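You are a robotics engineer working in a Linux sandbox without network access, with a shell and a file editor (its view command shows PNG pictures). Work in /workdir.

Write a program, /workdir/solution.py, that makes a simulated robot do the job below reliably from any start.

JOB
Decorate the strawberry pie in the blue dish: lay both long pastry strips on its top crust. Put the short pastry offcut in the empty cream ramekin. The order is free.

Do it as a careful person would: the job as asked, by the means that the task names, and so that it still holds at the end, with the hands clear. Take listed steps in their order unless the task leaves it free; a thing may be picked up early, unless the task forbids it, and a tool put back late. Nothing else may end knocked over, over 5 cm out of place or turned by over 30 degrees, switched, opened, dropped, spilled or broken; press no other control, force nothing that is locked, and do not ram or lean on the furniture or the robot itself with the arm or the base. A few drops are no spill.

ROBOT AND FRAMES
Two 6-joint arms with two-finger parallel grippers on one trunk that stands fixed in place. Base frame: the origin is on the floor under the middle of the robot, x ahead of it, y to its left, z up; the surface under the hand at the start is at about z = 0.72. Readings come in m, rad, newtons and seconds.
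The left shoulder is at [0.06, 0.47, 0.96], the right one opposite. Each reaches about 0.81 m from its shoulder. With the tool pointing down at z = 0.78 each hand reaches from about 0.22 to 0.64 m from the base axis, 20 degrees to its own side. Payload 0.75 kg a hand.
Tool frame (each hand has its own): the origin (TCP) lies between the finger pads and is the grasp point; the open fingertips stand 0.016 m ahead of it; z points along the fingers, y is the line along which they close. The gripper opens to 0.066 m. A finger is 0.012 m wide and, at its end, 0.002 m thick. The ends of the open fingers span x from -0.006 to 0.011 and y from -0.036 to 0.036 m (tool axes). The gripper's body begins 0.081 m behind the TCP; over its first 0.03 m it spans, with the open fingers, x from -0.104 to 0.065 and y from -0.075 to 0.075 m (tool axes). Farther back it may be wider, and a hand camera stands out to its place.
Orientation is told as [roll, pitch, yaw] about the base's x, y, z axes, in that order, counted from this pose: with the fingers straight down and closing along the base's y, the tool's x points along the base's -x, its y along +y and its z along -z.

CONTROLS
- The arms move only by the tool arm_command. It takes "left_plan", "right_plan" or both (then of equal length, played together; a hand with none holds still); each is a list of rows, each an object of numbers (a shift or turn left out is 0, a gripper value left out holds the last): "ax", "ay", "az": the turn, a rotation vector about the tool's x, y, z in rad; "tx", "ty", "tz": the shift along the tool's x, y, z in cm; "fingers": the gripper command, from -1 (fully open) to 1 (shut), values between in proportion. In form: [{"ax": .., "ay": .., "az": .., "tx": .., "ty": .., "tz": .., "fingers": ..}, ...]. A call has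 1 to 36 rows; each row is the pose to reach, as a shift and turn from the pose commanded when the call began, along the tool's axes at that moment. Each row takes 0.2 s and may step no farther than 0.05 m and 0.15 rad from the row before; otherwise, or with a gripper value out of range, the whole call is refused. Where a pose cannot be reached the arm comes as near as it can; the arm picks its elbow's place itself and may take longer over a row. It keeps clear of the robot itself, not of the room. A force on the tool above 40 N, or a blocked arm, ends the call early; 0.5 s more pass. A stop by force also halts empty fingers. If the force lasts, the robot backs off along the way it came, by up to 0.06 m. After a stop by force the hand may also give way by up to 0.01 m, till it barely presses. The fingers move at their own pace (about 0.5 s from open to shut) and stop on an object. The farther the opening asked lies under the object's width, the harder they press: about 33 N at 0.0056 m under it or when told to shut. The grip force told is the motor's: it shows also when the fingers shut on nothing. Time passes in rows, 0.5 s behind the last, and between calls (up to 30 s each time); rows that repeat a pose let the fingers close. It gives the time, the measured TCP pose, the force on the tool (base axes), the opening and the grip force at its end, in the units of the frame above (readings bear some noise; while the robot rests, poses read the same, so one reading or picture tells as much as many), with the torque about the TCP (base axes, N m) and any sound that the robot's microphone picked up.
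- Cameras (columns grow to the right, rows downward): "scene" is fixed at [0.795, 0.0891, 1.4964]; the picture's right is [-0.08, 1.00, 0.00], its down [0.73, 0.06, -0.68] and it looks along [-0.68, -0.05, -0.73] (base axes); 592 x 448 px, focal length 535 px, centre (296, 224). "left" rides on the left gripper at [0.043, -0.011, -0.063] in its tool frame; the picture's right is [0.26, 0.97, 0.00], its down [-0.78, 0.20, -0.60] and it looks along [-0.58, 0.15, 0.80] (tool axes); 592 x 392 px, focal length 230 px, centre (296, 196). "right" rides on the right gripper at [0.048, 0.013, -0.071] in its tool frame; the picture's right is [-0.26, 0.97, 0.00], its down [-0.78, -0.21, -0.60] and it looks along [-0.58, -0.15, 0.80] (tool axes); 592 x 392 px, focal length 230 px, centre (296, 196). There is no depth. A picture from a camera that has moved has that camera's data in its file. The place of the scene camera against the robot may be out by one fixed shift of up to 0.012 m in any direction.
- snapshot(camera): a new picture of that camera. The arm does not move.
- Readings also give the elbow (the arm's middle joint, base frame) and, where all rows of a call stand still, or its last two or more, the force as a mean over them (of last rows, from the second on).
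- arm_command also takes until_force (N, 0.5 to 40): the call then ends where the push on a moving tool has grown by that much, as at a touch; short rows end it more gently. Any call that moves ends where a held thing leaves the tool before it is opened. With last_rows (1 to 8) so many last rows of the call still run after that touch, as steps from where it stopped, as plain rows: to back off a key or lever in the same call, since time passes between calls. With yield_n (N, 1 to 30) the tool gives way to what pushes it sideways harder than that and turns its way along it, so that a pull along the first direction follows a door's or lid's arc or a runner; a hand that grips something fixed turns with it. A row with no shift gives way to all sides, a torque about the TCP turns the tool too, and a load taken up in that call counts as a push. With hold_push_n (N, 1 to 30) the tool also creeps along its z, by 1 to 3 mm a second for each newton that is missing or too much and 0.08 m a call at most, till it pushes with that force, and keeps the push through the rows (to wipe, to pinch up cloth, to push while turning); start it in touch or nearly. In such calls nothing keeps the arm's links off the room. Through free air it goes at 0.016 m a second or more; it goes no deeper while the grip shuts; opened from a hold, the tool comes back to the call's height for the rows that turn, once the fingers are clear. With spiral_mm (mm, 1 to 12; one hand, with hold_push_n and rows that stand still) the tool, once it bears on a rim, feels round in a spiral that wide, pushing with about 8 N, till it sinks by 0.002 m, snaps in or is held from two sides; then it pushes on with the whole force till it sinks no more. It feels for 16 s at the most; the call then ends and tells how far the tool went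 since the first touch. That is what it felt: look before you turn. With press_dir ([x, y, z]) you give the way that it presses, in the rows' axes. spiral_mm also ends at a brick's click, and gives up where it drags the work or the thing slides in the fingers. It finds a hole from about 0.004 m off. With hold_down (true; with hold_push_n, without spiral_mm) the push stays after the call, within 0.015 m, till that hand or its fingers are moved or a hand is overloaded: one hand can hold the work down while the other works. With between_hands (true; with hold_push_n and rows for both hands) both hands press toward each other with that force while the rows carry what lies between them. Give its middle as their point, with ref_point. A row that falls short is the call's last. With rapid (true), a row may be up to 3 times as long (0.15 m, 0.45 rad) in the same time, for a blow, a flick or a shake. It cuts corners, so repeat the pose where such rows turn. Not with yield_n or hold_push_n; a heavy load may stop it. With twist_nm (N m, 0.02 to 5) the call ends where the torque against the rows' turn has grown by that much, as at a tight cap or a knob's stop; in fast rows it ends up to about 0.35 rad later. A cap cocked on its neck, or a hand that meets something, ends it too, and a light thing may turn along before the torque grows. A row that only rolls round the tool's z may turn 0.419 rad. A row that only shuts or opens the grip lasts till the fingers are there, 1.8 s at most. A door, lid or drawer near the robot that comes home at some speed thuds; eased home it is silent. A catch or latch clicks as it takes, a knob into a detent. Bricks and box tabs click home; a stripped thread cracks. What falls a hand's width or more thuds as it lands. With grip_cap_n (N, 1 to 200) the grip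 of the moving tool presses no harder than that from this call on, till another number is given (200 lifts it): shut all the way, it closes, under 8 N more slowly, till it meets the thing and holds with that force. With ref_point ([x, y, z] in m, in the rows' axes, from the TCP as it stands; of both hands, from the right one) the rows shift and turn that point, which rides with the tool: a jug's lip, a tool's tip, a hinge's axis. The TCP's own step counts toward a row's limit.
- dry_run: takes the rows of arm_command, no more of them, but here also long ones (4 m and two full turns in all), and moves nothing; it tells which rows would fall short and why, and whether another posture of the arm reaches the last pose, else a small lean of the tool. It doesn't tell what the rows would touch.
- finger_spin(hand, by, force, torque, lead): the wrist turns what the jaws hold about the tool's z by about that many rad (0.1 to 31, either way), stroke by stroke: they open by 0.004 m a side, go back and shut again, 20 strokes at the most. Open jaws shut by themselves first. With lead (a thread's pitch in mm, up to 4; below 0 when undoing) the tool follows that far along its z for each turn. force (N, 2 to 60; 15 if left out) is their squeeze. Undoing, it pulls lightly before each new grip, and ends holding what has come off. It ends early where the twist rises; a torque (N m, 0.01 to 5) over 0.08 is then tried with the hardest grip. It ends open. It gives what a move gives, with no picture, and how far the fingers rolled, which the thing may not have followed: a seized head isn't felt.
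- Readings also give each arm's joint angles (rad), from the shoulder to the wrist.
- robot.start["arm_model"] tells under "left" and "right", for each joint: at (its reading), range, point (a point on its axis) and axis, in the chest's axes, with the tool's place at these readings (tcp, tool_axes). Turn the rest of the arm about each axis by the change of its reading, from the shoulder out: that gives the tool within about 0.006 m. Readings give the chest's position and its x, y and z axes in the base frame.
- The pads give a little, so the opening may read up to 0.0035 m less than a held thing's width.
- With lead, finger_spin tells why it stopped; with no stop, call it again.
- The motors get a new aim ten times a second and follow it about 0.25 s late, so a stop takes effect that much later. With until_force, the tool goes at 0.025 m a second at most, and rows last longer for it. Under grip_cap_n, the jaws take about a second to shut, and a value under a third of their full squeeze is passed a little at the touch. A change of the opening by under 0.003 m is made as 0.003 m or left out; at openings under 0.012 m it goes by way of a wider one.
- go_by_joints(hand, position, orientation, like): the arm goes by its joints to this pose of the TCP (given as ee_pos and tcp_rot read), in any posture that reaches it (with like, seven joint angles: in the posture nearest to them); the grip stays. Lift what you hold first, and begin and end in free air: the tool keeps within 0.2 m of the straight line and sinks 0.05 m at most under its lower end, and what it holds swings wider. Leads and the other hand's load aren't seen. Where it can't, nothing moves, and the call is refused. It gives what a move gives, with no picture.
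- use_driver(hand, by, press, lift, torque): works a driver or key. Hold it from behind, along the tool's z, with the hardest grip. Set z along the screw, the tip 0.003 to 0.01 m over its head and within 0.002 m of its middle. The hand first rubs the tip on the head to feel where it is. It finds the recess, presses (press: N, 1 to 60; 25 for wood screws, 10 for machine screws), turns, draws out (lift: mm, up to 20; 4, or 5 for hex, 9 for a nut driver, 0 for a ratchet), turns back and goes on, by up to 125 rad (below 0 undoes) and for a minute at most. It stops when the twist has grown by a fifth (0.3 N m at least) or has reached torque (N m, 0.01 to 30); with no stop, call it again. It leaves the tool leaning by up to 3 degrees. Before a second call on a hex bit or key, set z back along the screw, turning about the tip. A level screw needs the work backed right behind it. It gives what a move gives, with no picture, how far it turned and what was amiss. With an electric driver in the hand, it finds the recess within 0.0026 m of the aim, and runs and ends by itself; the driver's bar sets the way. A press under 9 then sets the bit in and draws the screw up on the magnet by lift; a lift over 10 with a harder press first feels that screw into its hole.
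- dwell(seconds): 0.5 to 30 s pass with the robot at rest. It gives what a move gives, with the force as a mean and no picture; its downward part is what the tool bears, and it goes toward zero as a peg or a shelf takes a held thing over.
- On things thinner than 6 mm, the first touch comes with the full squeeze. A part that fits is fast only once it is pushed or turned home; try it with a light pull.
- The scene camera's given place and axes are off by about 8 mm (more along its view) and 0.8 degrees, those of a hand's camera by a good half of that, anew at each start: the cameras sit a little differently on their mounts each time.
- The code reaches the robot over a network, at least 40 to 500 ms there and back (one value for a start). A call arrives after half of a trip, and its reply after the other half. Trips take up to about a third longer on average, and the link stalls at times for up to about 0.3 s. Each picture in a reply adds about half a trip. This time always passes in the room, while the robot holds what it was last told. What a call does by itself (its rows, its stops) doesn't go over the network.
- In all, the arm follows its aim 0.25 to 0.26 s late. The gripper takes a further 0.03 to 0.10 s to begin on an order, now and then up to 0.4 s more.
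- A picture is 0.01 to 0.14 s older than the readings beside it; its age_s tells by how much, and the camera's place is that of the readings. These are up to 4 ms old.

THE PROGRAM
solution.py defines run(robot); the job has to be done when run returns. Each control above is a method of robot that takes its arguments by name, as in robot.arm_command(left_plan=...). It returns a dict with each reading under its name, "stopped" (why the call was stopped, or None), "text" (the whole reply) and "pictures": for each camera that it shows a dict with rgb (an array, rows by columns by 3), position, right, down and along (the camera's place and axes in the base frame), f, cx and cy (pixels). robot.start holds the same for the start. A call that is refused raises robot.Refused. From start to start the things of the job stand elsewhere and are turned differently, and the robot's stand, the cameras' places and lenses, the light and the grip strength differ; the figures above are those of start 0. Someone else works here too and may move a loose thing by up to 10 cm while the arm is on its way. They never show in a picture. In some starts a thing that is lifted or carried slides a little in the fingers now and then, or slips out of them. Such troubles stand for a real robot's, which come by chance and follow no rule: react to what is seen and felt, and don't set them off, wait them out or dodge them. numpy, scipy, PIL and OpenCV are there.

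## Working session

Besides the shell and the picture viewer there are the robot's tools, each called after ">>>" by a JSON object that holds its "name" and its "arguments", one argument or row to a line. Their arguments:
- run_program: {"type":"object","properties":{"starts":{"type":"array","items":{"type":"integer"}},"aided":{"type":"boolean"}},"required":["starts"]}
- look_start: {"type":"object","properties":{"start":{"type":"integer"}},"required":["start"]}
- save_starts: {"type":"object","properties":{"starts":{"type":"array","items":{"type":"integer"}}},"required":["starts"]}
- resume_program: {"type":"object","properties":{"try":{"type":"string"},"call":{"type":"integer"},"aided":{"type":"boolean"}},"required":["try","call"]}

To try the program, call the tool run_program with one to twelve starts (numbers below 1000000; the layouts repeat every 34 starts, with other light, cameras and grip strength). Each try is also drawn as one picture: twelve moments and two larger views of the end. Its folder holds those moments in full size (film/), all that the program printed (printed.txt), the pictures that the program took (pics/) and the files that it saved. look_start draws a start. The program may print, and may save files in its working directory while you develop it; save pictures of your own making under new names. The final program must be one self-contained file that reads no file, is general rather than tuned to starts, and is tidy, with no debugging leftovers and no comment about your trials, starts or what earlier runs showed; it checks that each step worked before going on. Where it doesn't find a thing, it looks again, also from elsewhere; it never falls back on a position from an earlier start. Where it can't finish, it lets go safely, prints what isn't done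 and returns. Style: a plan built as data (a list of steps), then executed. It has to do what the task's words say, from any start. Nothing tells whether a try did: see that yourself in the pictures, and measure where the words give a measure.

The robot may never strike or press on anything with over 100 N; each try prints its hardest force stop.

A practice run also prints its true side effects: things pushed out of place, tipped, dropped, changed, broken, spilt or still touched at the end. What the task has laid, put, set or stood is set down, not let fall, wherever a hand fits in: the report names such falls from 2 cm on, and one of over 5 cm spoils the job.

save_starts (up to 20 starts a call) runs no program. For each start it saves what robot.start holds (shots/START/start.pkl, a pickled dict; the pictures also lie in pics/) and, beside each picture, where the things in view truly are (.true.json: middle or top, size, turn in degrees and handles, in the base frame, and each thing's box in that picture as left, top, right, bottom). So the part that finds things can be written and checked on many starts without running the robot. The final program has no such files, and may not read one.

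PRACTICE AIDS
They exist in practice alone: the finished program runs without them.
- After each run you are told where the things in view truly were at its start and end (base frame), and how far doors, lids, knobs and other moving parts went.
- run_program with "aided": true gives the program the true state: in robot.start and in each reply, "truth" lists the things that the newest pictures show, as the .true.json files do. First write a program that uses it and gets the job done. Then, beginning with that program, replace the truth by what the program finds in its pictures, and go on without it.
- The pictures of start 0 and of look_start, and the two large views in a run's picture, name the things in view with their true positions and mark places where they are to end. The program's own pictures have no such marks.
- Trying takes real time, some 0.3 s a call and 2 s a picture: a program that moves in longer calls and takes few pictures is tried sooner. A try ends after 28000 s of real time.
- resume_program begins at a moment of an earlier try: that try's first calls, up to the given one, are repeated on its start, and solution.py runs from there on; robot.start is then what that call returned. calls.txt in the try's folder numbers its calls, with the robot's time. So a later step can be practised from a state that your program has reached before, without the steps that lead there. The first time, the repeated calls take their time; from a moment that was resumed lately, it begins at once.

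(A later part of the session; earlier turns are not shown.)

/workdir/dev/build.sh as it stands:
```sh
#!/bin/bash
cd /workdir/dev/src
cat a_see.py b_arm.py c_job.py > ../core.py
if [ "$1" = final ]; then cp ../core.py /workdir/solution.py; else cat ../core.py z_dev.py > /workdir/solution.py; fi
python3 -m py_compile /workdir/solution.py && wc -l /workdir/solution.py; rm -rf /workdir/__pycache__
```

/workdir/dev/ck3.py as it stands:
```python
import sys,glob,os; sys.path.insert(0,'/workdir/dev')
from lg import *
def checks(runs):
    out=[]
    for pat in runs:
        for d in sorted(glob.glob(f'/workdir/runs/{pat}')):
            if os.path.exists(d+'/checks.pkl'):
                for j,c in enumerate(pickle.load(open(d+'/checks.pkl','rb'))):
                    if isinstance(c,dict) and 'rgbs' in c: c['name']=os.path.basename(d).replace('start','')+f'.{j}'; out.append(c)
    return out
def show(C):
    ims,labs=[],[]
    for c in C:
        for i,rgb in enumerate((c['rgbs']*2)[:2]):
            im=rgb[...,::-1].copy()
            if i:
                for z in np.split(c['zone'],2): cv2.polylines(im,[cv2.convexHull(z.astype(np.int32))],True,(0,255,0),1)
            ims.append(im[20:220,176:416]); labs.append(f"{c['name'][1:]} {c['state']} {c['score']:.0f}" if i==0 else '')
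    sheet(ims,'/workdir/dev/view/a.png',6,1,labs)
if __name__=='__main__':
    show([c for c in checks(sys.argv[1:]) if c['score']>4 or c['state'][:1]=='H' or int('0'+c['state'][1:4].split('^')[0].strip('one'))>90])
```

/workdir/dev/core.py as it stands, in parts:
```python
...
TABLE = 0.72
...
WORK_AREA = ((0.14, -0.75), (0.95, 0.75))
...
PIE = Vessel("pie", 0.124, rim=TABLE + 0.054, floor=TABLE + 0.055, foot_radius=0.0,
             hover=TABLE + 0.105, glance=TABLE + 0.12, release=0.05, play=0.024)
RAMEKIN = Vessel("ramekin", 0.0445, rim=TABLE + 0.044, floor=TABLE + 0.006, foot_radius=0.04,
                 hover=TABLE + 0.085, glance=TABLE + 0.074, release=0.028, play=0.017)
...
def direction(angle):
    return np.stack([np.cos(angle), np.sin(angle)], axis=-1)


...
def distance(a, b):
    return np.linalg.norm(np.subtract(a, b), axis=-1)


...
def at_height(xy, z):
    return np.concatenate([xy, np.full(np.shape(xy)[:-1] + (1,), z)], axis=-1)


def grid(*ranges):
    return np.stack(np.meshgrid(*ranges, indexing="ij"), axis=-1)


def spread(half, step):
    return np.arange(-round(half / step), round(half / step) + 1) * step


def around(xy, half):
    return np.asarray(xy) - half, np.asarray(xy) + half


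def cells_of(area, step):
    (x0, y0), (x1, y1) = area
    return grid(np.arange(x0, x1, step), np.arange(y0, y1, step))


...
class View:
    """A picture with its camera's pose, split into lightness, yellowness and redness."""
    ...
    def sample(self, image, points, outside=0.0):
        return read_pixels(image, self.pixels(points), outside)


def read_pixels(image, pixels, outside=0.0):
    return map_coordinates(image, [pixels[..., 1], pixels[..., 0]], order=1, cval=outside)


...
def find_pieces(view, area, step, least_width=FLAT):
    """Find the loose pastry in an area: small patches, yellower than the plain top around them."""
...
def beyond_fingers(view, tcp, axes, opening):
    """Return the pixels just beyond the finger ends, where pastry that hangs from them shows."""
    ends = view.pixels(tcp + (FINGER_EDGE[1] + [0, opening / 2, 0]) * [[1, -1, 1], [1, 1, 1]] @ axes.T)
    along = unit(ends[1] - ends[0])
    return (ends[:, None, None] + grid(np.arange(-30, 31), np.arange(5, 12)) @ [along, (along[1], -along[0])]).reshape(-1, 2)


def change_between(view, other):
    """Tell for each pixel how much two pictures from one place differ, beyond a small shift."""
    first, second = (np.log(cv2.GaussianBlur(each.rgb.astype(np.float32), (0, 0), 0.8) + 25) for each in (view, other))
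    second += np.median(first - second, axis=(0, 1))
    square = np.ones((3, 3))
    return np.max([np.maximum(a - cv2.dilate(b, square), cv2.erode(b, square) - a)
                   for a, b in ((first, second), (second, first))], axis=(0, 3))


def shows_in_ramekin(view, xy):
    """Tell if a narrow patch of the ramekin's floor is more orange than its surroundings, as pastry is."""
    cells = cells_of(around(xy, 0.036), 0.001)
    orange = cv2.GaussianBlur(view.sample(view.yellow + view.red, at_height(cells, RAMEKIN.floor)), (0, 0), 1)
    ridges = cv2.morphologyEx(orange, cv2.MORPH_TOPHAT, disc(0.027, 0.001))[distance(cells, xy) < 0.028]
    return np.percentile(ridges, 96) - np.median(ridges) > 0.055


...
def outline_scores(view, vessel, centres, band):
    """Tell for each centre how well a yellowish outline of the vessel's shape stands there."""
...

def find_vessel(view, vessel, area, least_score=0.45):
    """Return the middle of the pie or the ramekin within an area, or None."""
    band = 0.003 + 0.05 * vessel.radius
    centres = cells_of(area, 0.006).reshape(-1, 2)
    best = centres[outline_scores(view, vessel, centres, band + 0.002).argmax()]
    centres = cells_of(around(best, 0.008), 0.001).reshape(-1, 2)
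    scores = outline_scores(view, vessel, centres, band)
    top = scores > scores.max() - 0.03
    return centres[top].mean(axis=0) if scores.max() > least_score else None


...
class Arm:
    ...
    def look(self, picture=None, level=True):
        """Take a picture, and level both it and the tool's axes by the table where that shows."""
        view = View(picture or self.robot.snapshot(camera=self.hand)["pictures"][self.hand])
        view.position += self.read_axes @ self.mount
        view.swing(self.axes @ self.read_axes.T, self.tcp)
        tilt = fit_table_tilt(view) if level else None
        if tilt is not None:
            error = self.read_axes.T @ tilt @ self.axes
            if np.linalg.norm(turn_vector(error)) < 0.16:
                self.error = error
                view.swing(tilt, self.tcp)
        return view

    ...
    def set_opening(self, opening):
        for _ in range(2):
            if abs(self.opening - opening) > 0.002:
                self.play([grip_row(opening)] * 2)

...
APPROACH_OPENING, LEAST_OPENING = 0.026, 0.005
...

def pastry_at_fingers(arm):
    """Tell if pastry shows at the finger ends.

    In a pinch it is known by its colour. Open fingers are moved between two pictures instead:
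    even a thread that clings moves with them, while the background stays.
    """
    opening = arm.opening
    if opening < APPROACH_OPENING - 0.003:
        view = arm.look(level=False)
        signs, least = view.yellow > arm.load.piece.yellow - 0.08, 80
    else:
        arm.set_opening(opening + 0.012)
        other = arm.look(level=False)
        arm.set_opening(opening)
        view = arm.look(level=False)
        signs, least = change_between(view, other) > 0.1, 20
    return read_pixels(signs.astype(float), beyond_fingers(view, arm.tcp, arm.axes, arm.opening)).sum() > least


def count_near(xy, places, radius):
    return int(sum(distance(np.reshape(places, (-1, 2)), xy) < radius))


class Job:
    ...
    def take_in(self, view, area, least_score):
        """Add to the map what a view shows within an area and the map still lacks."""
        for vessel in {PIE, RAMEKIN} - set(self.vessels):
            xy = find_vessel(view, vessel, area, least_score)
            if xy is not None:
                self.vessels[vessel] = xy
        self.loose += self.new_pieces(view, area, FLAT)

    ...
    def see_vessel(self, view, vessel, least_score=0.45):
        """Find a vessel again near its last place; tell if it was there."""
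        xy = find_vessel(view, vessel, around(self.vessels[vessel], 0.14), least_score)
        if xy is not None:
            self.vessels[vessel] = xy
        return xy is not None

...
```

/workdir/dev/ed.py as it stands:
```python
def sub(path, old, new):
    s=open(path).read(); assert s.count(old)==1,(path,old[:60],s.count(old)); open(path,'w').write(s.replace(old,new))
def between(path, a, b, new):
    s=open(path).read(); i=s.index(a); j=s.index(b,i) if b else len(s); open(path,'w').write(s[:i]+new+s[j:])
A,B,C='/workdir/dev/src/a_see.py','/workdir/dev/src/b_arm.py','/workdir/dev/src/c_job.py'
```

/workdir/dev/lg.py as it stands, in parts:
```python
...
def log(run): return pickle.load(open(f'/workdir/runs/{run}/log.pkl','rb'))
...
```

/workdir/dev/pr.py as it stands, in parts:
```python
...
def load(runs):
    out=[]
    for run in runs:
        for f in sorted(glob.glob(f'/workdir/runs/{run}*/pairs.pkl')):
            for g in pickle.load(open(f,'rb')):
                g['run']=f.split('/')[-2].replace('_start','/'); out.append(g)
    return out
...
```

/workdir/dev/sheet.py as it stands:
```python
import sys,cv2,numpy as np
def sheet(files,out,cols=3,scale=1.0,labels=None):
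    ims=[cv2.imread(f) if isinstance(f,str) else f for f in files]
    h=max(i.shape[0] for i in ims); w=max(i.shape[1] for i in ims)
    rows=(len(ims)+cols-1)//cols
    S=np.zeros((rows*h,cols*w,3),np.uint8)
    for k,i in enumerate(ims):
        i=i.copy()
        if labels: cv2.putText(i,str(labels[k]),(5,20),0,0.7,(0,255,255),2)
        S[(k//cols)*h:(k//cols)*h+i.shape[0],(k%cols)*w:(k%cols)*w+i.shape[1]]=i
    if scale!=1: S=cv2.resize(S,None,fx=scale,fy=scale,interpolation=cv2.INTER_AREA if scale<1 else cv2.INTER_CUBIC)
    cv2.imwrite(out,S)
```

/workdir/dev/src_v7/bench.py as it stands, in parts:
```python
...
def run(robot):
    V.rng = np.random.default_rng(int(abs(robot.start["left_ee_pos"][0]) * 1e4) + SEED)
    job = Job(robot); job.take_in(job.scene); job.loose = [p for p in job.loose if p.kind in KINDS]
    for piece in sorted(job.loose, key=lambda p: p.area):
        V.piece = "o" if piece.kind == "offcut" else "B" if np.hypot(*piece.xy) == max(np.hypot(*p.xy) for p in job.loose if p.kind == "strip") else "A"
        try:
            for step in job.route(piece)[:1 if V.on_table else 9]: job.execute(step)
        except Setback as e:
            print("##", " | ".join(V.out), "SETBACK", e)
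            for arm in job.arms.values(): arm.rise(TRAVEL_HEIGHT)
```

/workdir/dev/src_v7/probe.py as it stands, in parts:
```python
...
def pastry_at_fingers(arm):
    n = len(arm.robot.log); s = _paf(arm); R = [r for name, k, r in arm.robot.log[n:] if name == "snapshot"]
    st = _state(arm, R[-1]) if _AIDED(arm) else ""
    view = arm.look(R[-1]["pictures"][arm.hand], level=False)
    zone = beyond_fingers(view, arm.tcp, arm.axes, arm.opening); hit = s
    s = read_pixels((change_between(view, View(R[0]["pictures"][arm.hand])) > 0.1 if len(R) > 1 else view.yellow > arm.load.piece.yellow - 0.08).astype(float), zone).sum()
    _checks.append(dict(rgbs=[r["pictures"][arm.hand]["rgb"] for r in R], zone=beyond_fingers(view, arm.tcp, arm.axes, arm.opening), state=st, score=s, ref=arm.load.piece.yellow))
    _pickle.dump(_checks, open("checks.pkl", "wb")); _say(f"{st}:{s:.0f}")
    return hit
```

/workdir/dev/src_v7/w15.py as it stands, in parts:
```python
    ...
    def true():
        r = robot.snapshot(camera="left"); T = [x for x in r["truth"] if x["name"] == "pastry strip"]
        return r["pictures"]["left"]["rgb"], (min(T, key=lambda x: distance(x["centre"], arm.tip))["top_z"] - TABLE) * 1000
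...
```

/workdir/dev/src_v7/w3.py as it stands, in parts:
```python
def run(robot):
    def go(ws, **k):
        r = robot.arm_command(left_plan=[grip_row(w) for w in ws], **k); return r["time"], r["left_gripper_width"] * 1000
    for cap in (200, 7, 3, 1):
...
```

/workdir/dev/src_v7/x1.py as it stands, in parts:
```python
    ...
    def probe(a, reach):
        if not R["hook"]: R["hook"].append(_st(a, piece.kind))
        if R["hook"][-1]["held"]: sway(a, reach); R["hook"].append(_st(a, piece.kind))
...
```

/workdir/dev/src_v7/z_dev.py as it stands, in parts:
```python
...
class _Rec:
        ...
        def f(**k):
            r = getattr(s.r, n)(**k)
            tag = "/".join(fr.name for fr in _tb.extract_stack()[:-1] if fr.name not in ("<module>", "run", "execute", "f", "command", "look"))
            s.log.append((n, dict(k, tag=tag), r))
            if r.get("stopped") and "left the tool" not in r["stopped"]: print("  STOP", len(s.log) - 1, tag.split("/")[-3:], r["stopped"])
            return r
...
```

View /workdir/dev/view/b.png

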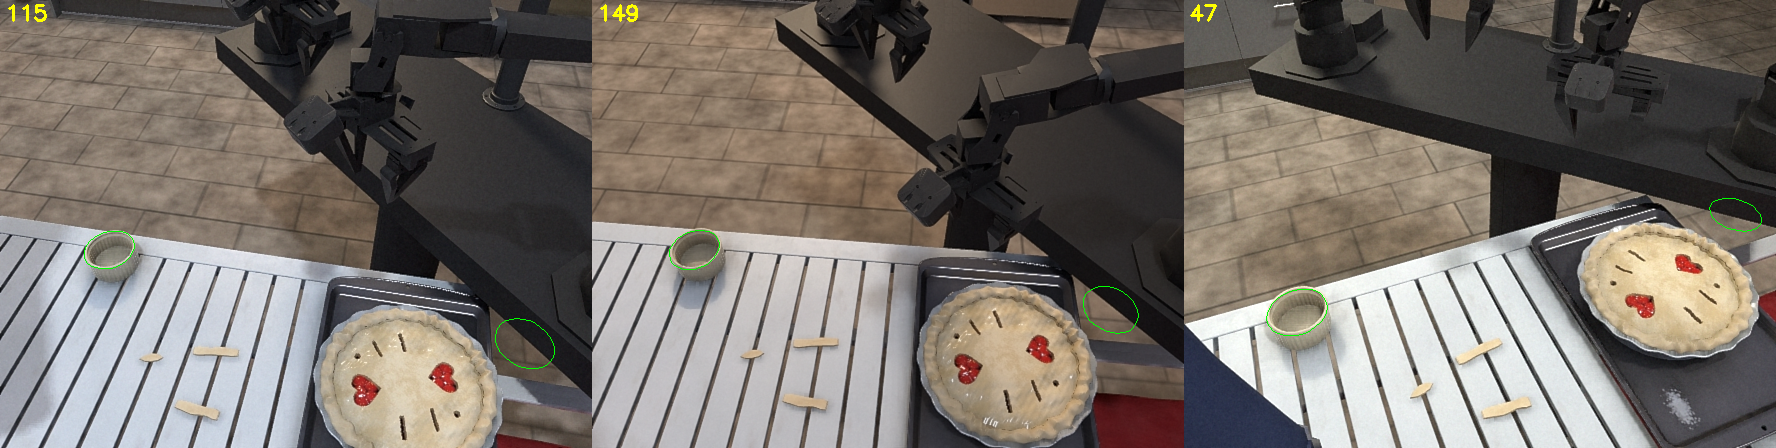

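View /workdir/dev/view/a.png

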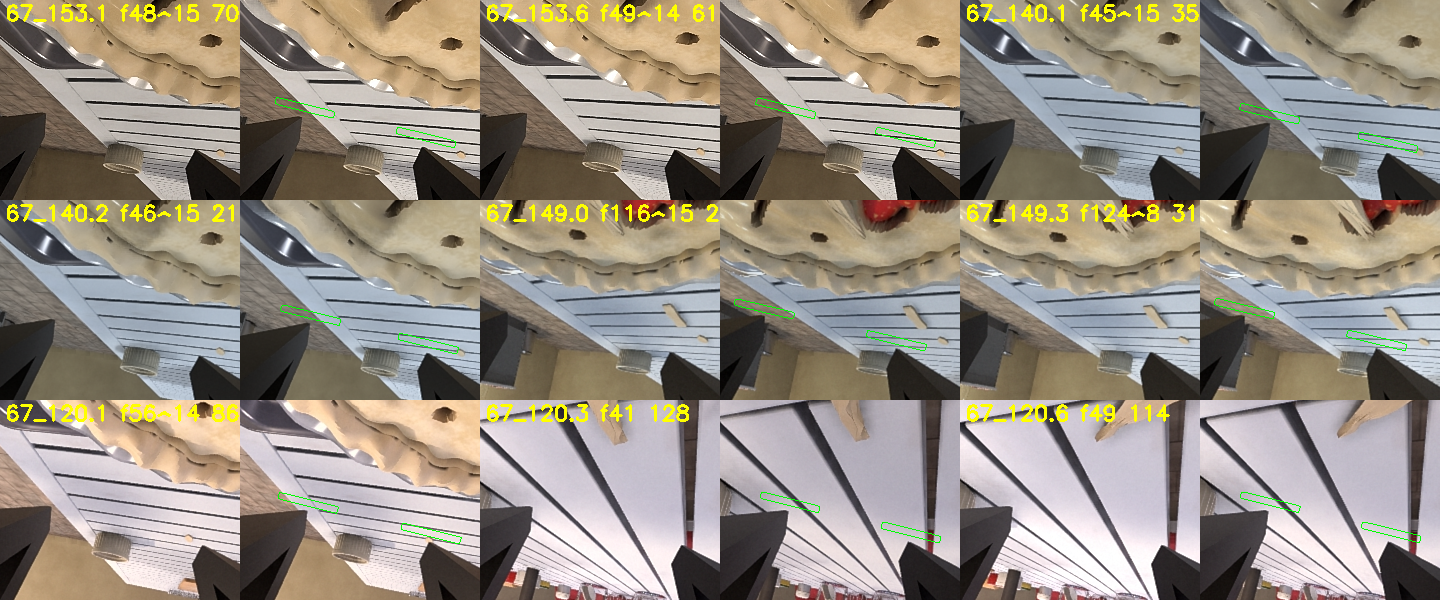

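```bash
cd /workdir; python3 - <<'E'
import sys; sys.path.insert(0,'dev')
from lg import *
from core import *
import ck3
C=ck3.checks(['067_start153','067_start140','067_start149','067_start120'])
class V:
    def __init__(s,r): s.rgb=r
ims=[];labs=[]
for c in C:
    if c['name'] in ('067_153.1','067_140.1','067_149.3','067_120.1','067_120.3','067_120.6'):
        a,b=c['rgbs']; ch=change_between(V(b),V(a))
        im=b[...,::-1].copy(); im[ch>0.1]=(0,0,255)
        for z in np.split(c['zone'],2): cv2.polylines(im,[cv2.convexHull(z.astype(np.int32))],True,(0,255,0),1)
        ims.append(im[0:260,136:456]); labs.append(c['name'])
        g=lambda x: cv2.cvtColor(x,cv2.COLOR_RGB2GRAY).astype(np.float32)[0:110,150:450]
        print(c['name'],cv2.phaseCorrelate(g(a),g(b)))
sheet(ims,'dev/view/a.png',3,1.4,labs)
L=log('067_start153')
for i,(n,k,r) in enumerate(L):
    if k and 'pastry_at' in k['tag'] and 100<i<135: print(i,n,r['time'],r['left_ee_pos'],r['left_tcp_rot'],r['left_gripper_width'],n=='snapshot' and r['pictures']['left'].get('age_s'))
E
```

```text
067_153.1 ((1.7590524801681227, 2.570718324676214), 0.6151039750840929)
067_140.1 ((1.2130344550655536, 2.5945582125579705), 0.9842654808892144)
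067_149.3 ((1.0446538176011302, 2.4806524174681286), 0.8886861544715033)
067_120.1 ((2.3719468058389737, 3.3130440605082683), 0.7432830810546875)
067_120.3 ((2.8665896033314766, -0.27962426850782407), 0.40115114646487765)
067_120.6 ((1.1241562998863515, -3.9509817353515757), 0.7236663055419922)
108 arm_command 148.8 [0.3819, 0.2907, 0.8538] [-0.028, -0.817, -1.223] 0.0618 FalseTraceback (most recent call last):
  File "<stdin>", line 20, in <module>
KeyError: 'time'
```

View /workdir/dev/view/a.png

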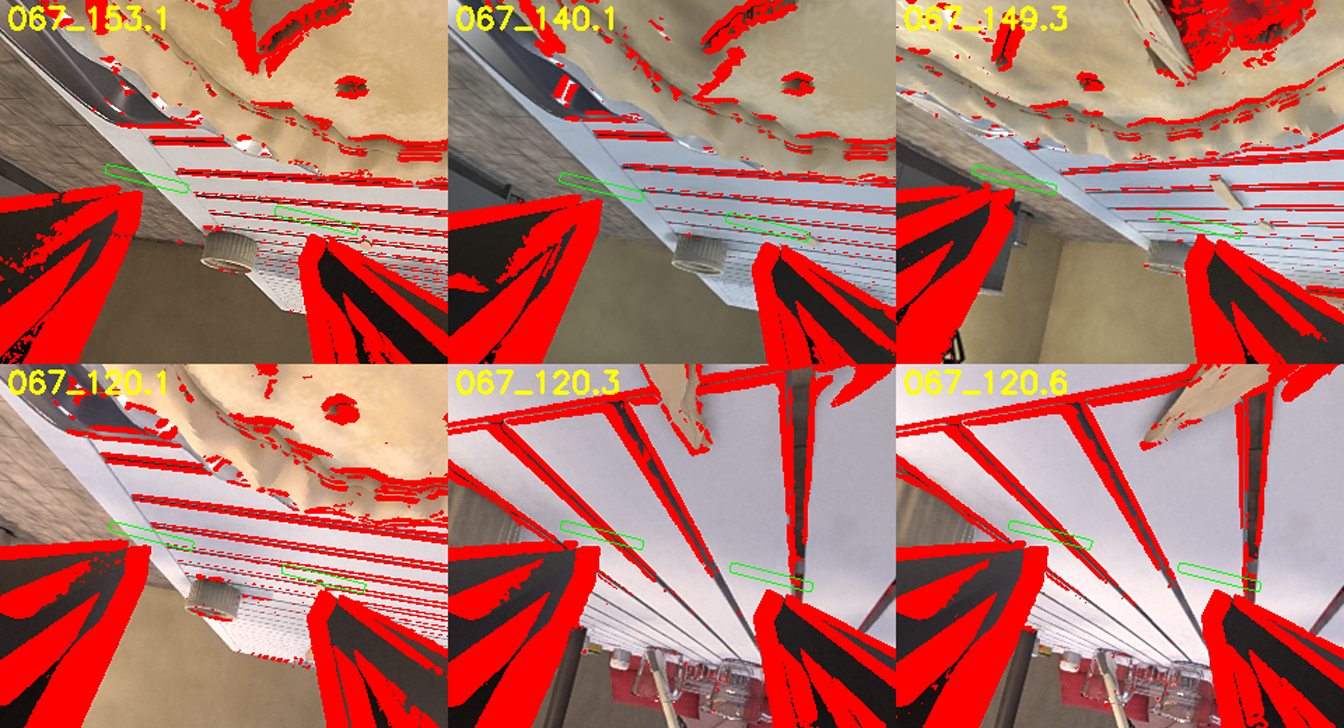

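```bash
cd /workdir; python3 - <<'E'
import sys; sys.path.insert(0,'dev')
from lg import *
for run,a,b in (('067_start153',104,113),('067_start120',190,262)):
  L=log(run); n0=0
  for i,(n,k,r) in enumerate(L):
    if k and 'is_empty' in k['tag'] and a<i<b and n0<12:
        n0+=1
        if n=='snapshot': print(i,'snap',np.array(r['pictures']['left']['position']),r['pictures']['left'].get('age_s'))
        else: print(i,k['tag'].split('/')[-2],len(k['left_plan']),r['time'],r['left_ee_pos'],r['left_tcp_rot'],r['left_gripper_width'],np.round(r['left_joint angles'],3),[l[:90] for l in r['text'].split('\n') if 'short' in l or 'reach' in l])
E
```

```text
105 move 2 142.7 [0.3705, 0.3299, 0.8521] [-0.035, -0.017, -0.694] 0.0497 [ 0.401  0.173  0.     2.1    0.051  0.864 -0.328] []
106 move 10 145.6 [0.3895, 0.2891, 0.8677] [0.013, -0.824, -1.253] 0.0497 [ 0.148  0.166  0.     2.347  1.381  0.723 -2.246] []
107 move 1 146.6 [0.3818, 0.2908, 0.854] [-0.031, -0.815, -1.22] 0.0497 [ 0.147  0.197  0.     2.368  1.41   0.723 -2.279] []
108 set_opening 2 148.8 [0.3819, 0.2907, 0.8538] [-0.028, -0.817, -1.223] 0.0618 [ 0.147  0.199  0.     2.368  1.414  0.724 -2.288] []
109 snap [0.3426 0.367  0.8678] 0.106
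110 set_opening 2 150.7 [0.381, 0.2908, 0.8531] [-0.033, -0.813, -1.222] 0.0497 [ 0.147  0.199  0.     2.368  1.405  0.724 -2.279] []
111 snap [0.3422 0.3672 0.8674] 0.105
112 move 8 153.7 [0.3672, 0.3306, 0.8539] [-0.033, -0.016, -0.686] 0.0497 [ 0.405  0.161  0.     2.11   0.049  0.866 -0.314] []
193 move 2 304.9 [0.4419, -0.0092, 0.7627] [0.133, -0.813, 0.084] 0.0493 [ 1.134  1.157  0.     0.85   2.236 -1.159 -1.471] []
194 move 2 306.5 [0.4445, -0.0142, 0.7879] [0.077, -0.829, 0.115] 0.0493 [ 1.134  1.101  0.     0.881  2.225 -1.143 -1.461] []
195 move 2 307.9 [0.4666, -0.0076, 0.7874] [0.047, -0.841, 0.123] 0.0493 [ 1.096  1.1    0.     0.894  2.199 -1.086 -1.464] []
196 set_opening 2 309.6 [0.4668, -0.0081, 0.7882] [0.047, -0.845, 0.117] 0.0615 [ 1.094  1.098  0.     0.894  2.197 -1.08  -1.468] []
197 snap [ 0.3854 -0.0334  0.7994] 0.021
198 set_opening 2 312.0 [0.4677, -0.0083, 0.7894] [0.043, -0.848, 0.12] 0.0493 [ 1.094  1.096  0.     0.895  2.192 -1.08  -1.463] []
199 snap [ 0.386  -0.0338  0.8   ] 0.03
200 move 1 314.1 [0.4494, -0.01, 0.7885] [0.087, -0.836, 0.105] 0.0493 [ 1.126  1.096  0.     0.894  2.215 -1.134 -1.464] []
223 move 2 345.2 [0.4424, -0.0075, 0.7649] [0.129, -0.82, 0.087] 0.0493 [ 1.134  1.148  0.     0.864  2.227 -1.155 -1.461] []
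224 move 2 346.7 [0.4453, -0.0128, 0.7871] [0.084, -0.833, 0.113] 0.0493 [ 1.134  1.103  0.     0.881  2.22  -1.145 -1.459] []
225 move 2 348.1 [0.4684, -0.0077, 0.7881] [0.049, -0.836, 0.113] 0.0493 [ 1.091  1.098  0.     0.89   2.208 -1.079 -1.48 ] []
226 set_opening 2 349.7 [0.4686, -0.008, 0.7887] [0.047, -0.836, 0.113] 0.0615 [ 1.091  1.098  0.     0.888  2.208 -1.079 -1.482] []
```

```bash
cd /workdir; cat > dev/ck4.py <<'E'
import sys; sys.path.insert(0,'/workdir/dev')
from lg import *
from core import *
import ck3
C=[c for c in ck3.checks(['06*']) if len(c['rgbs'])==2]
def prep(rgb): return np.log(cv2.GaussianBlur(rgb.astype(np.float32),(0,0),0.8)+25)
def score(c,half,thr=0.1):
    first,second=prep(c['rgbs'][1]),prep(c['rgbs'][0]); second+=np.median(first-second,axis=(0,1))
    sq=np.ones((3,3)); z=np.round(c['zone']).astype(int)
    shifts=grid(spread(half,1),spread(half,1)).reshape(-1,1,2).astype(int)
    def at(im,p): return im[p[...,1].clip(0,im.shape[0]-1),p[...,0].clip(0,im.shape[1]-1)]
    a,b=at(first,z),at(second,z+shifts)
    ch=np.max([a-at(cv2.dilate(second,sq),z+shifts),at(cv2.erode(second,sq),z+shifts)-a,b-at(cv2.dilate(first,sq),z),at(cv2.erode(first,sq),z)-b],axis=(0,3))
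    return (ch>thr).sum(axis=1).min()
H=[c for c in C if c['state'][:1]=='H']; F=[c for c in C if c['state'][:1]!='H']
print(len(H),len(F))
for half,thr in ((0,.1),(3,.1),(4,.1),(4,.08),(4,.06)):
    h=sorted((score(c,half,thr),c['name'],c['state']) for c in H); f=sorted(((score(c,half,thr),c['name'],c['state']) for c in F),reverse=True)
    print(half,thr,'H',[(int(s),n[1:],st) for s,n,st in h[:7]],'\n   F',[(int(s),n[1:],st) for s,n,st in f[:12]])
E
python3 dev/ck4.py
```

```text
8 132
0 0.1 H [(10, '66_47.0', 'H109'), (75, '65_51.0', 'H103'), (81, '66_38.0', 'H101'), (83, '65_36.0', 'H80'), (84, '65_51.1', 'H120'), (177, '67_154.0', 'H97'), (287, '66_38.3', 'H32')] 
   F [(261, '65_42.1', 'gone'), (152, '67_120.5', 'f48'), (128, '67_120.3', 'f41'), (114, '67_120.7', 'f49'), (114, '67_120.6', 'f49'), (100, '67_120.4', 'f48'), (87, '66_47.4', 'f43'), (83, '67_120.1', 'f56^14'), (72, '67_153.22', 'f51^15'), (69, '67_153.19', 'f51^15'), (68, '67_153.26', 'f50^15'), (68, '67_153.20', 'f52^15')]
3 0.1 H [(10, '66_47.0', 'H109'), (49, '65_36.0', 'H80'), (57, '65_51.0', 'H103'), (65, '65_51.1', 'H120'), (81, '66_38.0', 'H101'), (155, '67_154.0', 'H97'), (268, '66_38.3', 'H32')] 
   F [(207, '65_42.1', 'gone'), (13, '65_26.0', 'f43'), (7, '66_44.7', 'f53^14'), (6, '67_120.7', 'f49'), (4, '67_120.6', 'f49'), (4, '66_44.6', 'f50^14'), (3, '67_120.5', 'f48'), (3, '65_27.0', 'f37'), (2, '67_142.4', 'f49'), (2, '66_47.5', 'f43'), (2, '65_32.2', 'f62^14'), (1, '67_153.17', 'f50^15')]
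4 0.1 H [(10, '66_47.0', 'H109'), (49, '65_36.0', 'H80'), (51, '65_51.0', 'H103'), (65, '65_51.1', 'H120'), (81, '66_38.0', 'H101'), (150, '67_154.0', 'H97'), (257, '66_44.5', 'H253')] 
   F [(197, '65_42.1', 'gone'), (7, '66_44.7', 'f53^14'), (6, '67_120.7', 'f49'), (6, '65_26.0', 'f43'), (4, '67_120.6', 'f49'), (4, '66_44.6', 'f50^14'), (3, '67_120.5', 'f48'), (3, '65_27.0', 'f37'), (2, '67_142.4', 'f49'), (2, '66_47.5', 'f43'), (1, '67_153.17', 'f50^15'), (1, '67_153.15', 'f50^15')]
4 0.08 H [(19, '66_47.0', 'H109'), (53, '65_36.0', 'H80'), (59, '65_51.0', 'H103'), (71, '65_51.1', 'H120'), (84, '66_38.0', 'H101'), (156, '67_154.0', 'H97'), (278, '66_38.3', 'H32')] 
   F [(242, '65_42.1', 'gone'), (20, '66_44.6', 'f50^14'), (14, '65_26.0', 'f43'), (13, '66_44.7', 'f53^14'), (9, '67_149.2', 'f123^10'), (8, '67_120.7', 'f49'), (7, '67_149.1', 'f119^11'), (7, '67_120.6', 'f49'), (6, '67_120.5', 'f48'), (4, '65_42.0', 'f46'), (4, '65_27.0', 'f37'), (3, '67_153.17', 'f50^15')]
4 0.06 H [(30, '66_47.0', 'H109'), (61, '65_36.0', 'H80'), (73, '65_51.0', 'H103'), (82, '65_51.1', 'H120'), (85, '66_38.0', 'H101'), (163, '67_154.0', 'H97'), (290, '66_38.3', 'H32')] 
   F [(294, '65_42.1', 'gone'), (46, '65_42.0', 'f46'), (36, '66_44.6', 'f50^14'), (25, '66_76.0', 'f37'), (24, '66_44.7', 'f53^14'), (18, '67_149.1', 'f119^11'), (17, '65_26.0', 'f43'), (15, '67_149.2', 'f123^10'), (15, '67_120.6', 'f49'), (15, '67_120.5', 'f48'), (15, '65_51.2', 'f60^9'), (13, '67_120.7', 'f49')]
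```

```bash
cd /workdir; python3 - <<'E'
import sys; sys.path.insert(0,'dev')
from ed import *
between(A,'def change_between(','def shows_in_ramekin','''def count_changes(view, other, pixels):
    """Count at how many of some pixels two pictures from one place differ, allowing for the arm's creep."""
    first, second = (np.log(cv2.GaussianBlur(each.rgb.astype(np.float32), (0, 0), 0.8) + 25) for each in (view, other))
    second += np.median(first - second, axis=(0, 1))
    shifted = pixels + grid(spread(5, 1), spread(5, 1)).reshape(-1, 1, 2)
    square, excesses = np.ones((3, 3)), []
    for a, b in zip(cv2.split(first), cv2.split(second)):
        for sign in (-1, 1):
            excesses.append(read_pixels(sign * a, pixels) - read_pixels(cv2.dilate(sign * b, square), shifted))
            excesses.append(read_pixels(sign * b, shifted) - read_pixels(cv2.dilate(sign * a, square), pixels))
    return (np.max(excesses, axis=0) > 0.1).sum(axis=1).min()


''')
between(C,'    opening = arm.opening\n    if opening < APPROACH','def count_near','''    opening, other = arm.opening, None
    if opening > APPROACH_OPENING - 0.003:
        arm.set_opening(opening + 0.012)
        other = arm.look(level=False)
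        arm.set_opening(opening)
    view = arm.look(level=False)
    pixels = beyond_fingers(view, arm.tcp, arm.axes, arm.opening)
    if other:
        return count_changes(view, other, pixels) > 8
    return (read_pixels(view.yellow, pixels) > arm.load.piece.yellow - 0.08).sum() > 80


''')
sub('dev/src/probe.py','''s = read_pixels((change_between(view, View(R[0]["pictures"][arm.hand])) > 0.1 if len(R) > 1 else view.yellow > arm.load.piece.yellow - 0.08).astype(float), zone).sum()''','''s = count_changes(view, View(R[0]["pictures"][arm.hand]), zone) if len(R) > 1 else (read_pixels(view.yellow, zone) > arm.load.piece.yellow - 0.08).sum()''')
E
dev/build.sh >/dev/null; cat > dev/ck4.py <<'E'
import sys; sys.path.insert(0,'/workdir/dev')
from lg import *
from core import *
import ck3
C=[c for c in ck3.checks(sys.argv[1:]) if len(c['rgbs'])==2]
class V:
    def __init__(s,r): s.rgb=r
sc=lambda c:int(count_changes(V(c['rgbs'][1]),V(c['rgbs'][0]),c['zone']))
print('H',sorted((sc(c),c['name'][1:],c['state']) for c in C if c['state'][:1]=='H')[:8]); print('F',sorted(((sc(c),c['name'][1:],c['state']) for c in C if c['state'][:1]!='H'),reverse=True)[:10])
E
python3 dev/ck4.py '06*'
cat > dev/ram.py <<'E'
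import sys,glob,json,pickle; sys.path.insert(0,'/workdir/dev')
from core import *
import core
def variant(view, vessel, centres, band, ratio):
    normals = direction(np.linspace(0, 2 * np.pi, 48, endpoint=False))
    edge = centres[:, None] + vessel.radius * normals
    eye, scale = view.position[:2], (view.position[2] - vessel.rim) / (view.position[2] - TABLE)
    foot = eye + (centres[:, None] + vessel.foot_radius * normals - eye) * scale
    edge = np.where(((foot - edge) * normals).sum(axis=-1, keepdims=True) > 0, foot, edge)
    lit = np.where((view.light > 0.2) & (view.red < 0.35), view.yellow, np.nan)
    S=lambda image,offset:view.sample(image, at_height(edge + offset * normals, vessel.rim), np.nan)
    inside, middle, outside = S(lit,-band),S(lit,-0.5*vessel.radius),S(lit,band)
    contrast = np.tanh((np.fmin(inside, middle + 0.03) - outside) / 0.12)
    seen = ~np.isnan(inside + outside) & (S(view.light,band) > ratio*S(view.light,-band))
    return np.where(seen, contrast, 0).sum(axis=1) / np.maximum(seen.sum(axis=1), 0.35 * len(normals)) * (0.7 + 0.3 * seen.mean(axis=1))
rows=[]
for d in sorted(glob.glob('shots/*'),key=lambda s:int(s.split('/')[1])):
    S=pickle.load(open(d+'/start.pkl','rb')); v=View(S['pictures']['scene'])
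    T=json.load(open(glob.glob(d+'/pics/*scene.true.json')[0])); T=T if isinstance(T,list) else T.get('things',T)
    R=[t for t in T if t['name']=='ramekin']; xy=np.array(R[0].get('centre',R[0].get('middle'))[:2]) if R else np.array([9,9])
    c=cells_of(WORK_AREA,0.006).reshape(-1,2); base=variant(v,RAMEKIN,c,0.0072,0); c=c[base>0.15]; near=distance(c,xy)<0.05
    row=[int(d.split('/')[1])]
    for ratio in (0,0.7,0.9):
        s=variant(v,RAMEKIN,c,0.0072,ratio); row+=[s[near].max(initial=0),s[~near].max(initial=0)]
    rows.append(row)
rows=np.array(rows); np.set_printoptions(precision=2,suppress=True,linewidth=150)
print(rows[np.argsort(rows[:,1]-rows[:,2])][:16]); print(rows[:,2::2].max(axis=0))
E
python3 dev/ram.py
```

```text
H [(4, '66_47.0', 'H109'), (39, '65_36.0', 'H80'), (56, '65_51.0', 'H103'), (68, '65_51.1', 'H120'), (82, '66_38.0', 'H101'), (146, '67_154.0', 'H97'), (228, '66_44.5', 'H253'), (265, '66_38.3', 'H32')]
F [(172, '65_42.1', 'gone'), (3, '67_120.7', 'f49'), (3, '66_44.7', 'f53^14'), (2, '67_120.6', 'f49'), (2, '66_44.6', 'f50^14'), (1, '66_47.5', 'f43'), (0, '67_154.4', 'f39'), (0, '67_154.3', 'f38'), (0, '67_154.2', 'f49^13'), (0, '67_154.1', 'f40^13')]
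[[ 52.     0.     0.38   0.     0.37   0.     0.39]
 [147.     0.54   0.73   0.51   0.73   0.48   0.73]
 [149.     0.6    0.62   0.6    0.51   0.61   0.37]
 [115.     0.59   0.61   0.56   0.61   0.65   0.58]
 [ 66.     0.79   0.75   0.78   0.76   0.78   0.76]
 [ 42.     0.54   0.44   0.53   0.43   0.5    0.39]
 [118.     0.82   0.72   0.8    0.77   0.76   0.78]
 [142.     0.72   0.61   0.71   0.61   0.67   0.61]
 [119.     0.53   0.41   0.53   0.36   0.56   0.36]
 [ 14.     0.83   0.67   0.82   0.67   0.8    0.71]
 [102.     0.8    0.64   0.76   0.71   0.7    0.69]
 [129.     0.82   0.66   0.8    0.66   0.79   0.65]
 [131.     0.84   0.67   0.83   0.71   0.8    0.68]
 [144.     0.59   0.41   0.58   0.34   0.58   0.34]
 [132.     0.83   0.64   0.78   0.68   0.76   0.68]
 [  1.     0.82   0.62   0.8    0.65   0.78   0.65]]
[0.75 0.77 0.78]
```

```bash
cd /workdir; python3 - <<'E'
import sys,glob,json,pickle; sys.path.insert(0,'/workdir/dev')
from core import *
from sheet import sheet
ims=[];labs=[]
for s in (147,66,118,142,42,119,14,102,129,131,144,1):
    d=f'shots/{s}'; S=pickle.load(open(d+'/start.pkl','rb')); v=View(S['pictures']['scene'])
    T=json.load(open(glob.glob(d+'/pics/*scene.true.json')[0])); T=T if isinstance(T,list) else T.get('things',T)
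    R=[t for t in T if t['name']=='ramekin']; xy=np.array(R[0].get('centre',R[0].get('middle'))[:2])
    c=cells_of(WORK_AREA,0.006).reshape(-1,2); sc=outline_scores(v,RAMEKIN,c,0.0072); near=distance(c,xy)<0.05
    im=v.rgb[...,::-1].copy(); lab=str(s)
    for m,col in ((near,(0,255,0)),(~near,(0,0,255))):
        b=c[m][sc[m].argmax()]; lab+=' %.2f'%sc[m].max()
        cv2.polylines(im,[v.pixels(at_height(b+0.0445*direction(np.linspace(0,6.3,30)),RAMEKIN.rim)).astype(np.int32)],True,col,2)
    ims.append(im); labs.append(lab)
sheet(ims,'dev/view/a.png',4,0.7,labs)
E
```

```text
(no output)
```

View /workdir/dev/view/a.png

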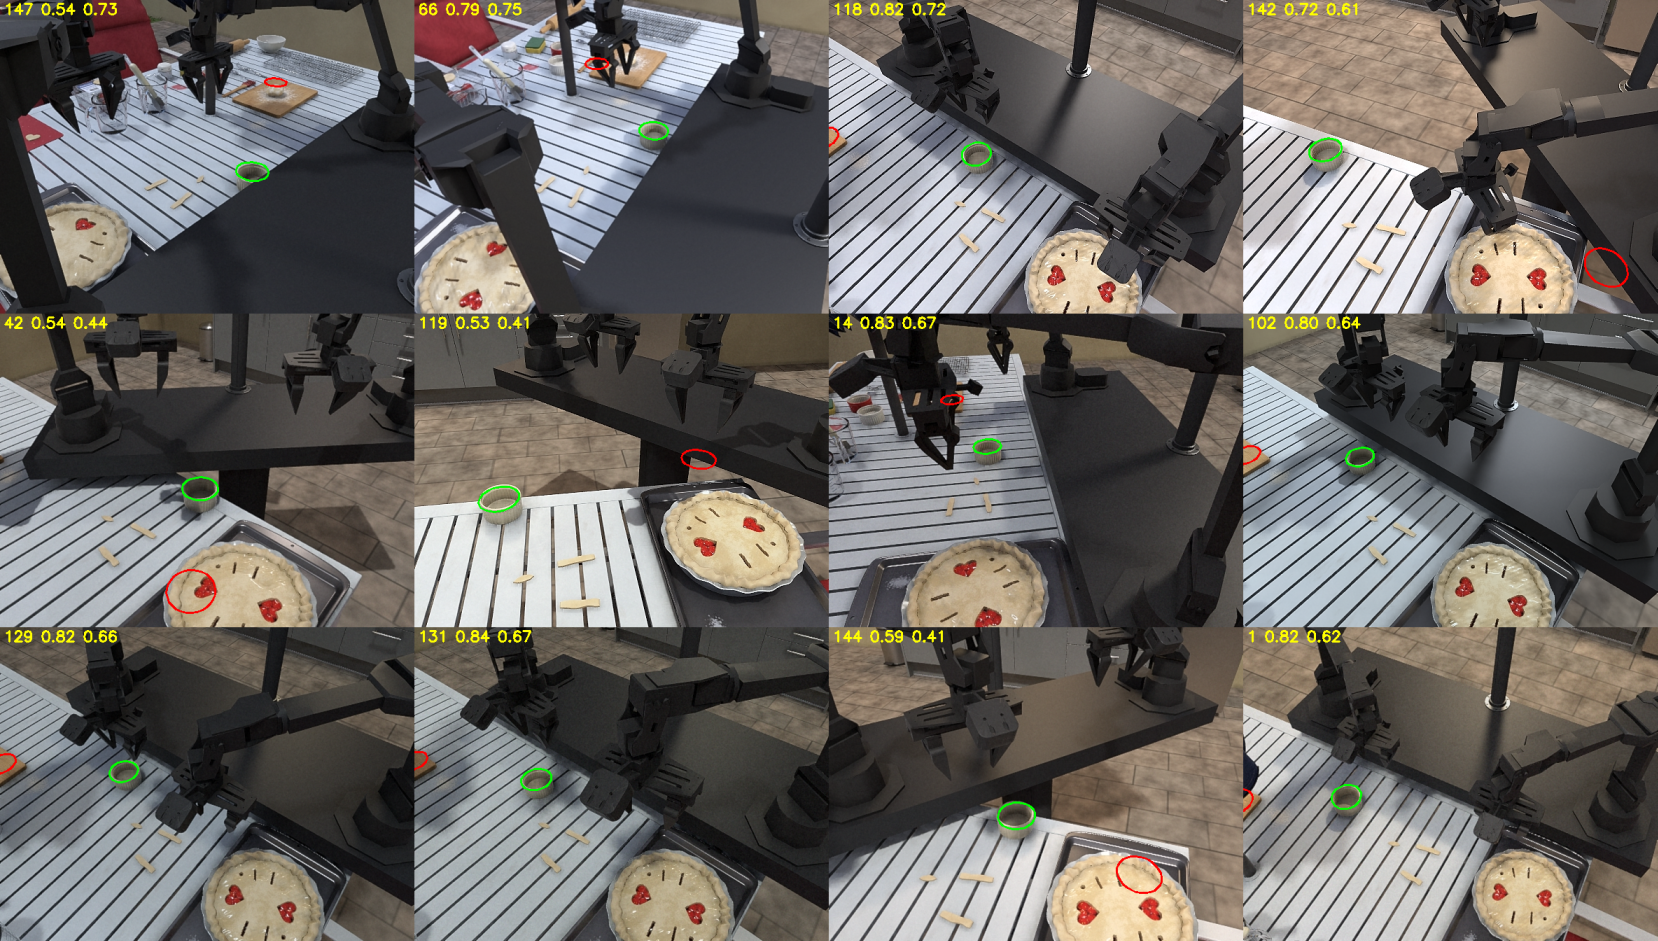

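```bash
cd /workdir; cat > dev/ram.py <<'E'
import sys,glob,json,pickle; sys.path.insert(0,'/workdir/dev')
from core import *
normals = direction(np.linspace(0, 2 * np.pi, 48, endpoint=False))
def feats(v,b):
    ins=at_height(b+np.concatenate([r*normals for r in (0.012,0.025,0.037)]),RAMEKIN.rim); out=at_height(b+0.075*normals,TABLE)
    li=v.sample(v.light,ins); m=li>0.2; lo=v.sample(v.light,out); wy=np.median(v.yellow[v.light>0.8])
    return [np.median(v.sample(v.yellow,ins)[m])-wy,np.median(v.sample(v.red,ins)[m]),np.median(li[m]),((lo>0.5)&(v.sample(v.yellow,out)<wy+0.07)).mean()]
TT=[];FF=[]
for d in sorted(glob.glob('shots/*'),key=lambda s:int(s.split('/')[1])):
    S=pickle.load(open(d+'/start.pkl','rb')); v=View(S['pictures']['scene']); n=int(d.split('/')[1])
    T=json.load(open(glob.glob(d+'/pics/*scene.true.json')[0])); T=T if isinstance(T,list) else T.get('things',T)
    R=[t for t in T if t['name']=='ramekin']; xy=np.array(R[0].get('centre',R[0].get('middle'))[:2]) if R else np.array([9,9])
    P=[t['centre'][:2] for t in T if 'pastry' in t['name']] or [[9,9]]
    c=cells_of(WORK_AREA,0.006).reshape(-1,2); s=outline_scores(v,RAMEKIN,c,0.0072); near=distance(c,xy)<0.05
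    if near.any(): b=c[near][s[near].argmax()]; TT.append([n,s[near].max(),*feats(v,b),distance(P,b).min()])
    s[near]=0
    for _ in range(3):
        b=c[s.argmax()]
        if s.max()>0.4: FF.append([n,s.max(),*feats(v,b),distance(P,b).min()])
        s[distance(c,b)<0.07]=0
TT,FF=np.array(TT),np.array(FF); np.set_printoptions(precision=2,suppress=True,linewidth=150)
pickle.dump((TT,FF),open('dev/ram.pkl','wb'))
print('score yellow red light white dist'); print(np.percentile(TT[:,1:],[0,2,10,50,90,98,100],axis=0)); print(len(FF)); print(FF[np.argsort(-FF[:,1])][:45])
E
python3 dev/ram.py
```

```text
score yellow red light white dist
[[ 0.15 -0.02 -0.01  0.25  0.29  0.1 ]
 [ 0.54  0.11  0.06  0.27  0.32  0.11]
 [ 0.68  0.14  0.09  0.32  0.48  0.12]
 [ 0.81  0.18  0.1   0.53  0.67  0.18]
 [ 0.85  0.2   0.11  0.65  0.78  0.23]
 [ 0.86  0.21  0.12  0.68  0.89  0.25]
 [ 0.89  0.21  0.12  1.07  0.96  0.26]]
151
[[ 66.     0.75   0.23   0.22   0.6    0.38   0.58]
 [147.     0.73   0.31   0.23   0.71   0.     0.72]
 [118.     0.72   0.35   0.24   0.71   0.38   0.51]
 [ 14.     0.67   0.17   0.17   0.29   0.38   0.53]
 [131.     0.67   0.33   0.26   0.52   0.42   0.5 ]
 [129.     0.66   0.35   0.25   0.7    0.4    0.5 ]
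 [132.     0.64   0.34   0.24   0.76   0.4    0.52]
 [102.     0.64   0.34   0.24   0.75   0.44   0.5 ]
 [123.     0.63   0.34   0.24   0.72   0.5    0.49]
 [  1.     0.62   0.36   0.25   0.67   0.42   0.51]
 [ 14.     0.62   0.25   0.21   0.58   0.17   0.68]
 [149.     0.62   0.14   0.14   0.54   0.04   0.48]
 [142.     0.61   0.19   0.16   0.36   0.17   0.51]
 [115.     0.61   0.18   0.16   0.37   0.17   0.5 ]
 [109.     0.6    0.32   0.26   0.5    0.29   0.55]
 [148.     0.59   0.32   0.24   0.7    0.31   0.49]
 [141.     0.58   0.33   0.24   0.72   0.52   0.5 ]
 [ 67.     0.57   0.35   0.24   0.72   0.4    0.52]
 [ 27.     0.55   0.17   0.1    0.54   0.67   0.22]
 [ 22.     0.55   0.33   0.22   0.61   0.42   0.5 ]
 [147.     0.55   0.31   0.23   0.74   0.33   0.69]
 [ 61.     0.54   0.22   0.13   0.83   0.1    0.38]
 [ 25.     0.54   0.28   0.22   0.71   0.     0.68]
 [147.     0.53   0.24   0.14   0.8    0.     0.25]
 [ 61.     0.53   0.33   0.25   0.63   0.4    0.52]
 [ 26.     0.53   0.33   0.23   0.72   0.33   0.68]
 [ 63.     0.52   0.18   0.06   0.9    0.08   0.24]
 [ 26.     0.52   0.35   0.25   0.67   0.29   0.53]
 [149.     0.51   0.12   0.11   0.28   0.06   0.42]
 [ 46.     0.51   0.17   0.19   0.83   0.35   0.63]
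 [149.     0.51   0.15   0.15   0.39   0.     0.52]
 [ 26.     0.51   0.34   0.24   0.7    0.     0.71]
 [126.     0.5    0.12   0.13   0.47   0.06   0.49]
 [ 67.     0.5    0.16   0.17   0.27   0.25   0.49]
 [ 66.     0.5    0.28   0.23   0.74   0.42   0.53]
 [ 25.     0.49   0.28   0.22   0.73   0.29   0.69]
 [ 27.     0.49   0.13   0.12   0.56   0.     0.47]
 [ 30.     0.49   0.3    0.24   0.59   0.     0.47]
 [  1.     0.49   0.17   0.16   0.48   0.23   0.47]
 [ 46.     0.48   0.2    0.2    0.84   0.58   0.47]
 [ 46.     0.48   0.07   0.13   0.78   0.42   0.5 ]
 [151.     0.48   0.3    0.23   0.72   0.35   0.52]
 [ 66.     0.48   0.3    0.25   0.76   0.35   0.7 ]
 [148.     0.48   0.21   0.13   0.87   0.04   0.24]
 [104.     0.48   0.11   0.12   0.48   0.12   0.5 ]]
```

```bash
cd /workdir; python3 - <<'E'
import sys; sys.path.insert(0,'dev')
from ed import *
between(A,'def find_vessel(',None,'''def could_be_ramekin(view, centres):
    """Tell for each centre if white table lies around it and nothing as red as wood or the floor at it."""
    normals = direction(np.linspace(0, 2 * np.pi, 24, endpoint=False))
    white = (view.light > 0.5) & (view.yellow < np.median(view.yellow[view.light > 0.8]) + 0.07)
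    brown = (view.light > 0.2) & (view.red > 0.155)
    white_around = view.sample(white.astype(float), at_height(centres[:, None] + 0.075 * normals, TABLE))
    brown_within = view.sample(brown.astype(float), at_height(centres[:, None] + 0.028 * normals, RAMEKIN.rim))
    return (white_around.mean(axis=1) > 0.22) & (brown_within.mean(axis=1) < 0.35)


def find_vessel(view, vessel, area, least_score=0.45, from_afar=False):
    """Return the middle of the pie or the ramekin within an area, or None."""
    band = 0.003 + 0.05 * vessel.radius
    centres = cells_of(area, 0.006).reshape(-1, 2)
    scores = outline_scores(view, vessel, centres, band + 0.002)
    if from_afar and vessel is RAMEKIN:
        scores *= could_be_ramekin(view, centres)
    centres = cells_of(around(centres[scores.argmax()], 0.008), 0.001).reshape(-1, 2)
    scores = outline_scores(view, vessel, centres, band)
    top = scores > scores.max() - 0.03
    return centres[top].mean(axis=0) if scores.max() > least_score else None
''')
sub(C,'xy = find_vessel(view, vessel, area, least_score)','xy = find_vessel(view, vessel, area, least_score, from_afar=True)')
sub(C,'xy = find_vessel(view, vessel, around(self.vessels[vessel], 0.14), least_score)','xy = find_vessel(view, vessel, around(self.vessels[vessel], 0.14), least_score, from_afar=view is self.scene)')
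sub(C,'return count_changes(view, other, pixels) > 8','return count_changes(view, other, pixels) > 6')
E
dev/build.sh >/dev/null; cat > dev/ves.py <<'E'
import sys,glob,json,pickle; sys.path.insert(0,'/workdir/dev')
from core import *
rows=[]
for d in sorted(glob.glob('shots/*'),key=lambda s:int(s.split('/')[1])):
    n=int(d.split('/')[1])
    if n<int(sys.argv[1]): continue
    S=pickle.load(open(d+'/start.pkl','rb')); v=View(S['pictures']['scene'])
    T=json.load(open(glob.glob(d+'/pics/*scene.true.json')[0])); T=T if isinstance(T,list) else T.get('things',T)
    c=cells_of(WORK_AREA,0.006).reshape(-1,2); row=[n]
    for name,ves in (('ramekin',RAMEKIN),('strawberry pie',PIE)):
        R=[t for t in T if t['name']==name]; xy=np.array(R[0].get('centre',R[0].get('middle'))[:2]) if R else np.array([9,9])
        s=outline_scores(v,ves,c,0.005+0.05*ves.radius)*(could_be_ramekin(v,c) if ves is RAMEKIN else 1); near=distance(c,xy)<0.06
        row+=[s[near].max(initial=0),s[~near].max()]
    P=[t['centre'][:2] for t in T if 'pastry' in t['name']]; F=[p.xy for p in find_pieces(v,WORK_AREA,0.001) if p.clear]
    row+=[sum(count_near(p,F,0.045)>0 for p in P),sum(count_near(f,P,0.045)==0 for f in F)]
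    rows.append(row)
rows=np.array(rows); np.set_printoptions(precision=2,suppress=True,linewidth=150)
print(len(rows)); print(rows[np.argsort(rows[:,1]-rows[:,2])][:7]); print(rows[np.argsort(rows[:,3]-rows[:,4])][:5]); print('pieces',[(int(r[0]),int(r[5]),int(r[6])) for r in rows if r[5]<3 or r[6]])
E
python3 dev/ves.py 0
```

```text
109
[[ 52.     0.2    0.34   0.87   0.27   3.     0.  ]
 [ 66.     0.79   0.76   0.58   0.33   3.     0.  ]
 [118.     0.82   0.72   0.69   0.4    3.     0.  ]
 [ 14.     0.83   0.67   0.86   0.37   3.     0.  ]
 [147.     0.54   0.36   0.79   0.33   3.     0.  ]
 [132.     0.83   0.64   0.85   0.45   3.     0.  ]
 [  1.     0.82   0.63   0.92   0.45   3.     0.  ]]
[[114.     0.84   0.23   0.83   0.81   3.     0.  ]
 [ 61.     0.82   0.31   0.39   0.36   3.     0.  ]
 [ 66.     0.79   0.76   0.58   0.33   3.     0.  ]
 [103.     0.76   0.22   0.61   0.36   3.     0.  ]
 [118.     0.82   0.72   0.69   0.4    3.     0.  ]]
pieces [(62, 2, 0)]
```

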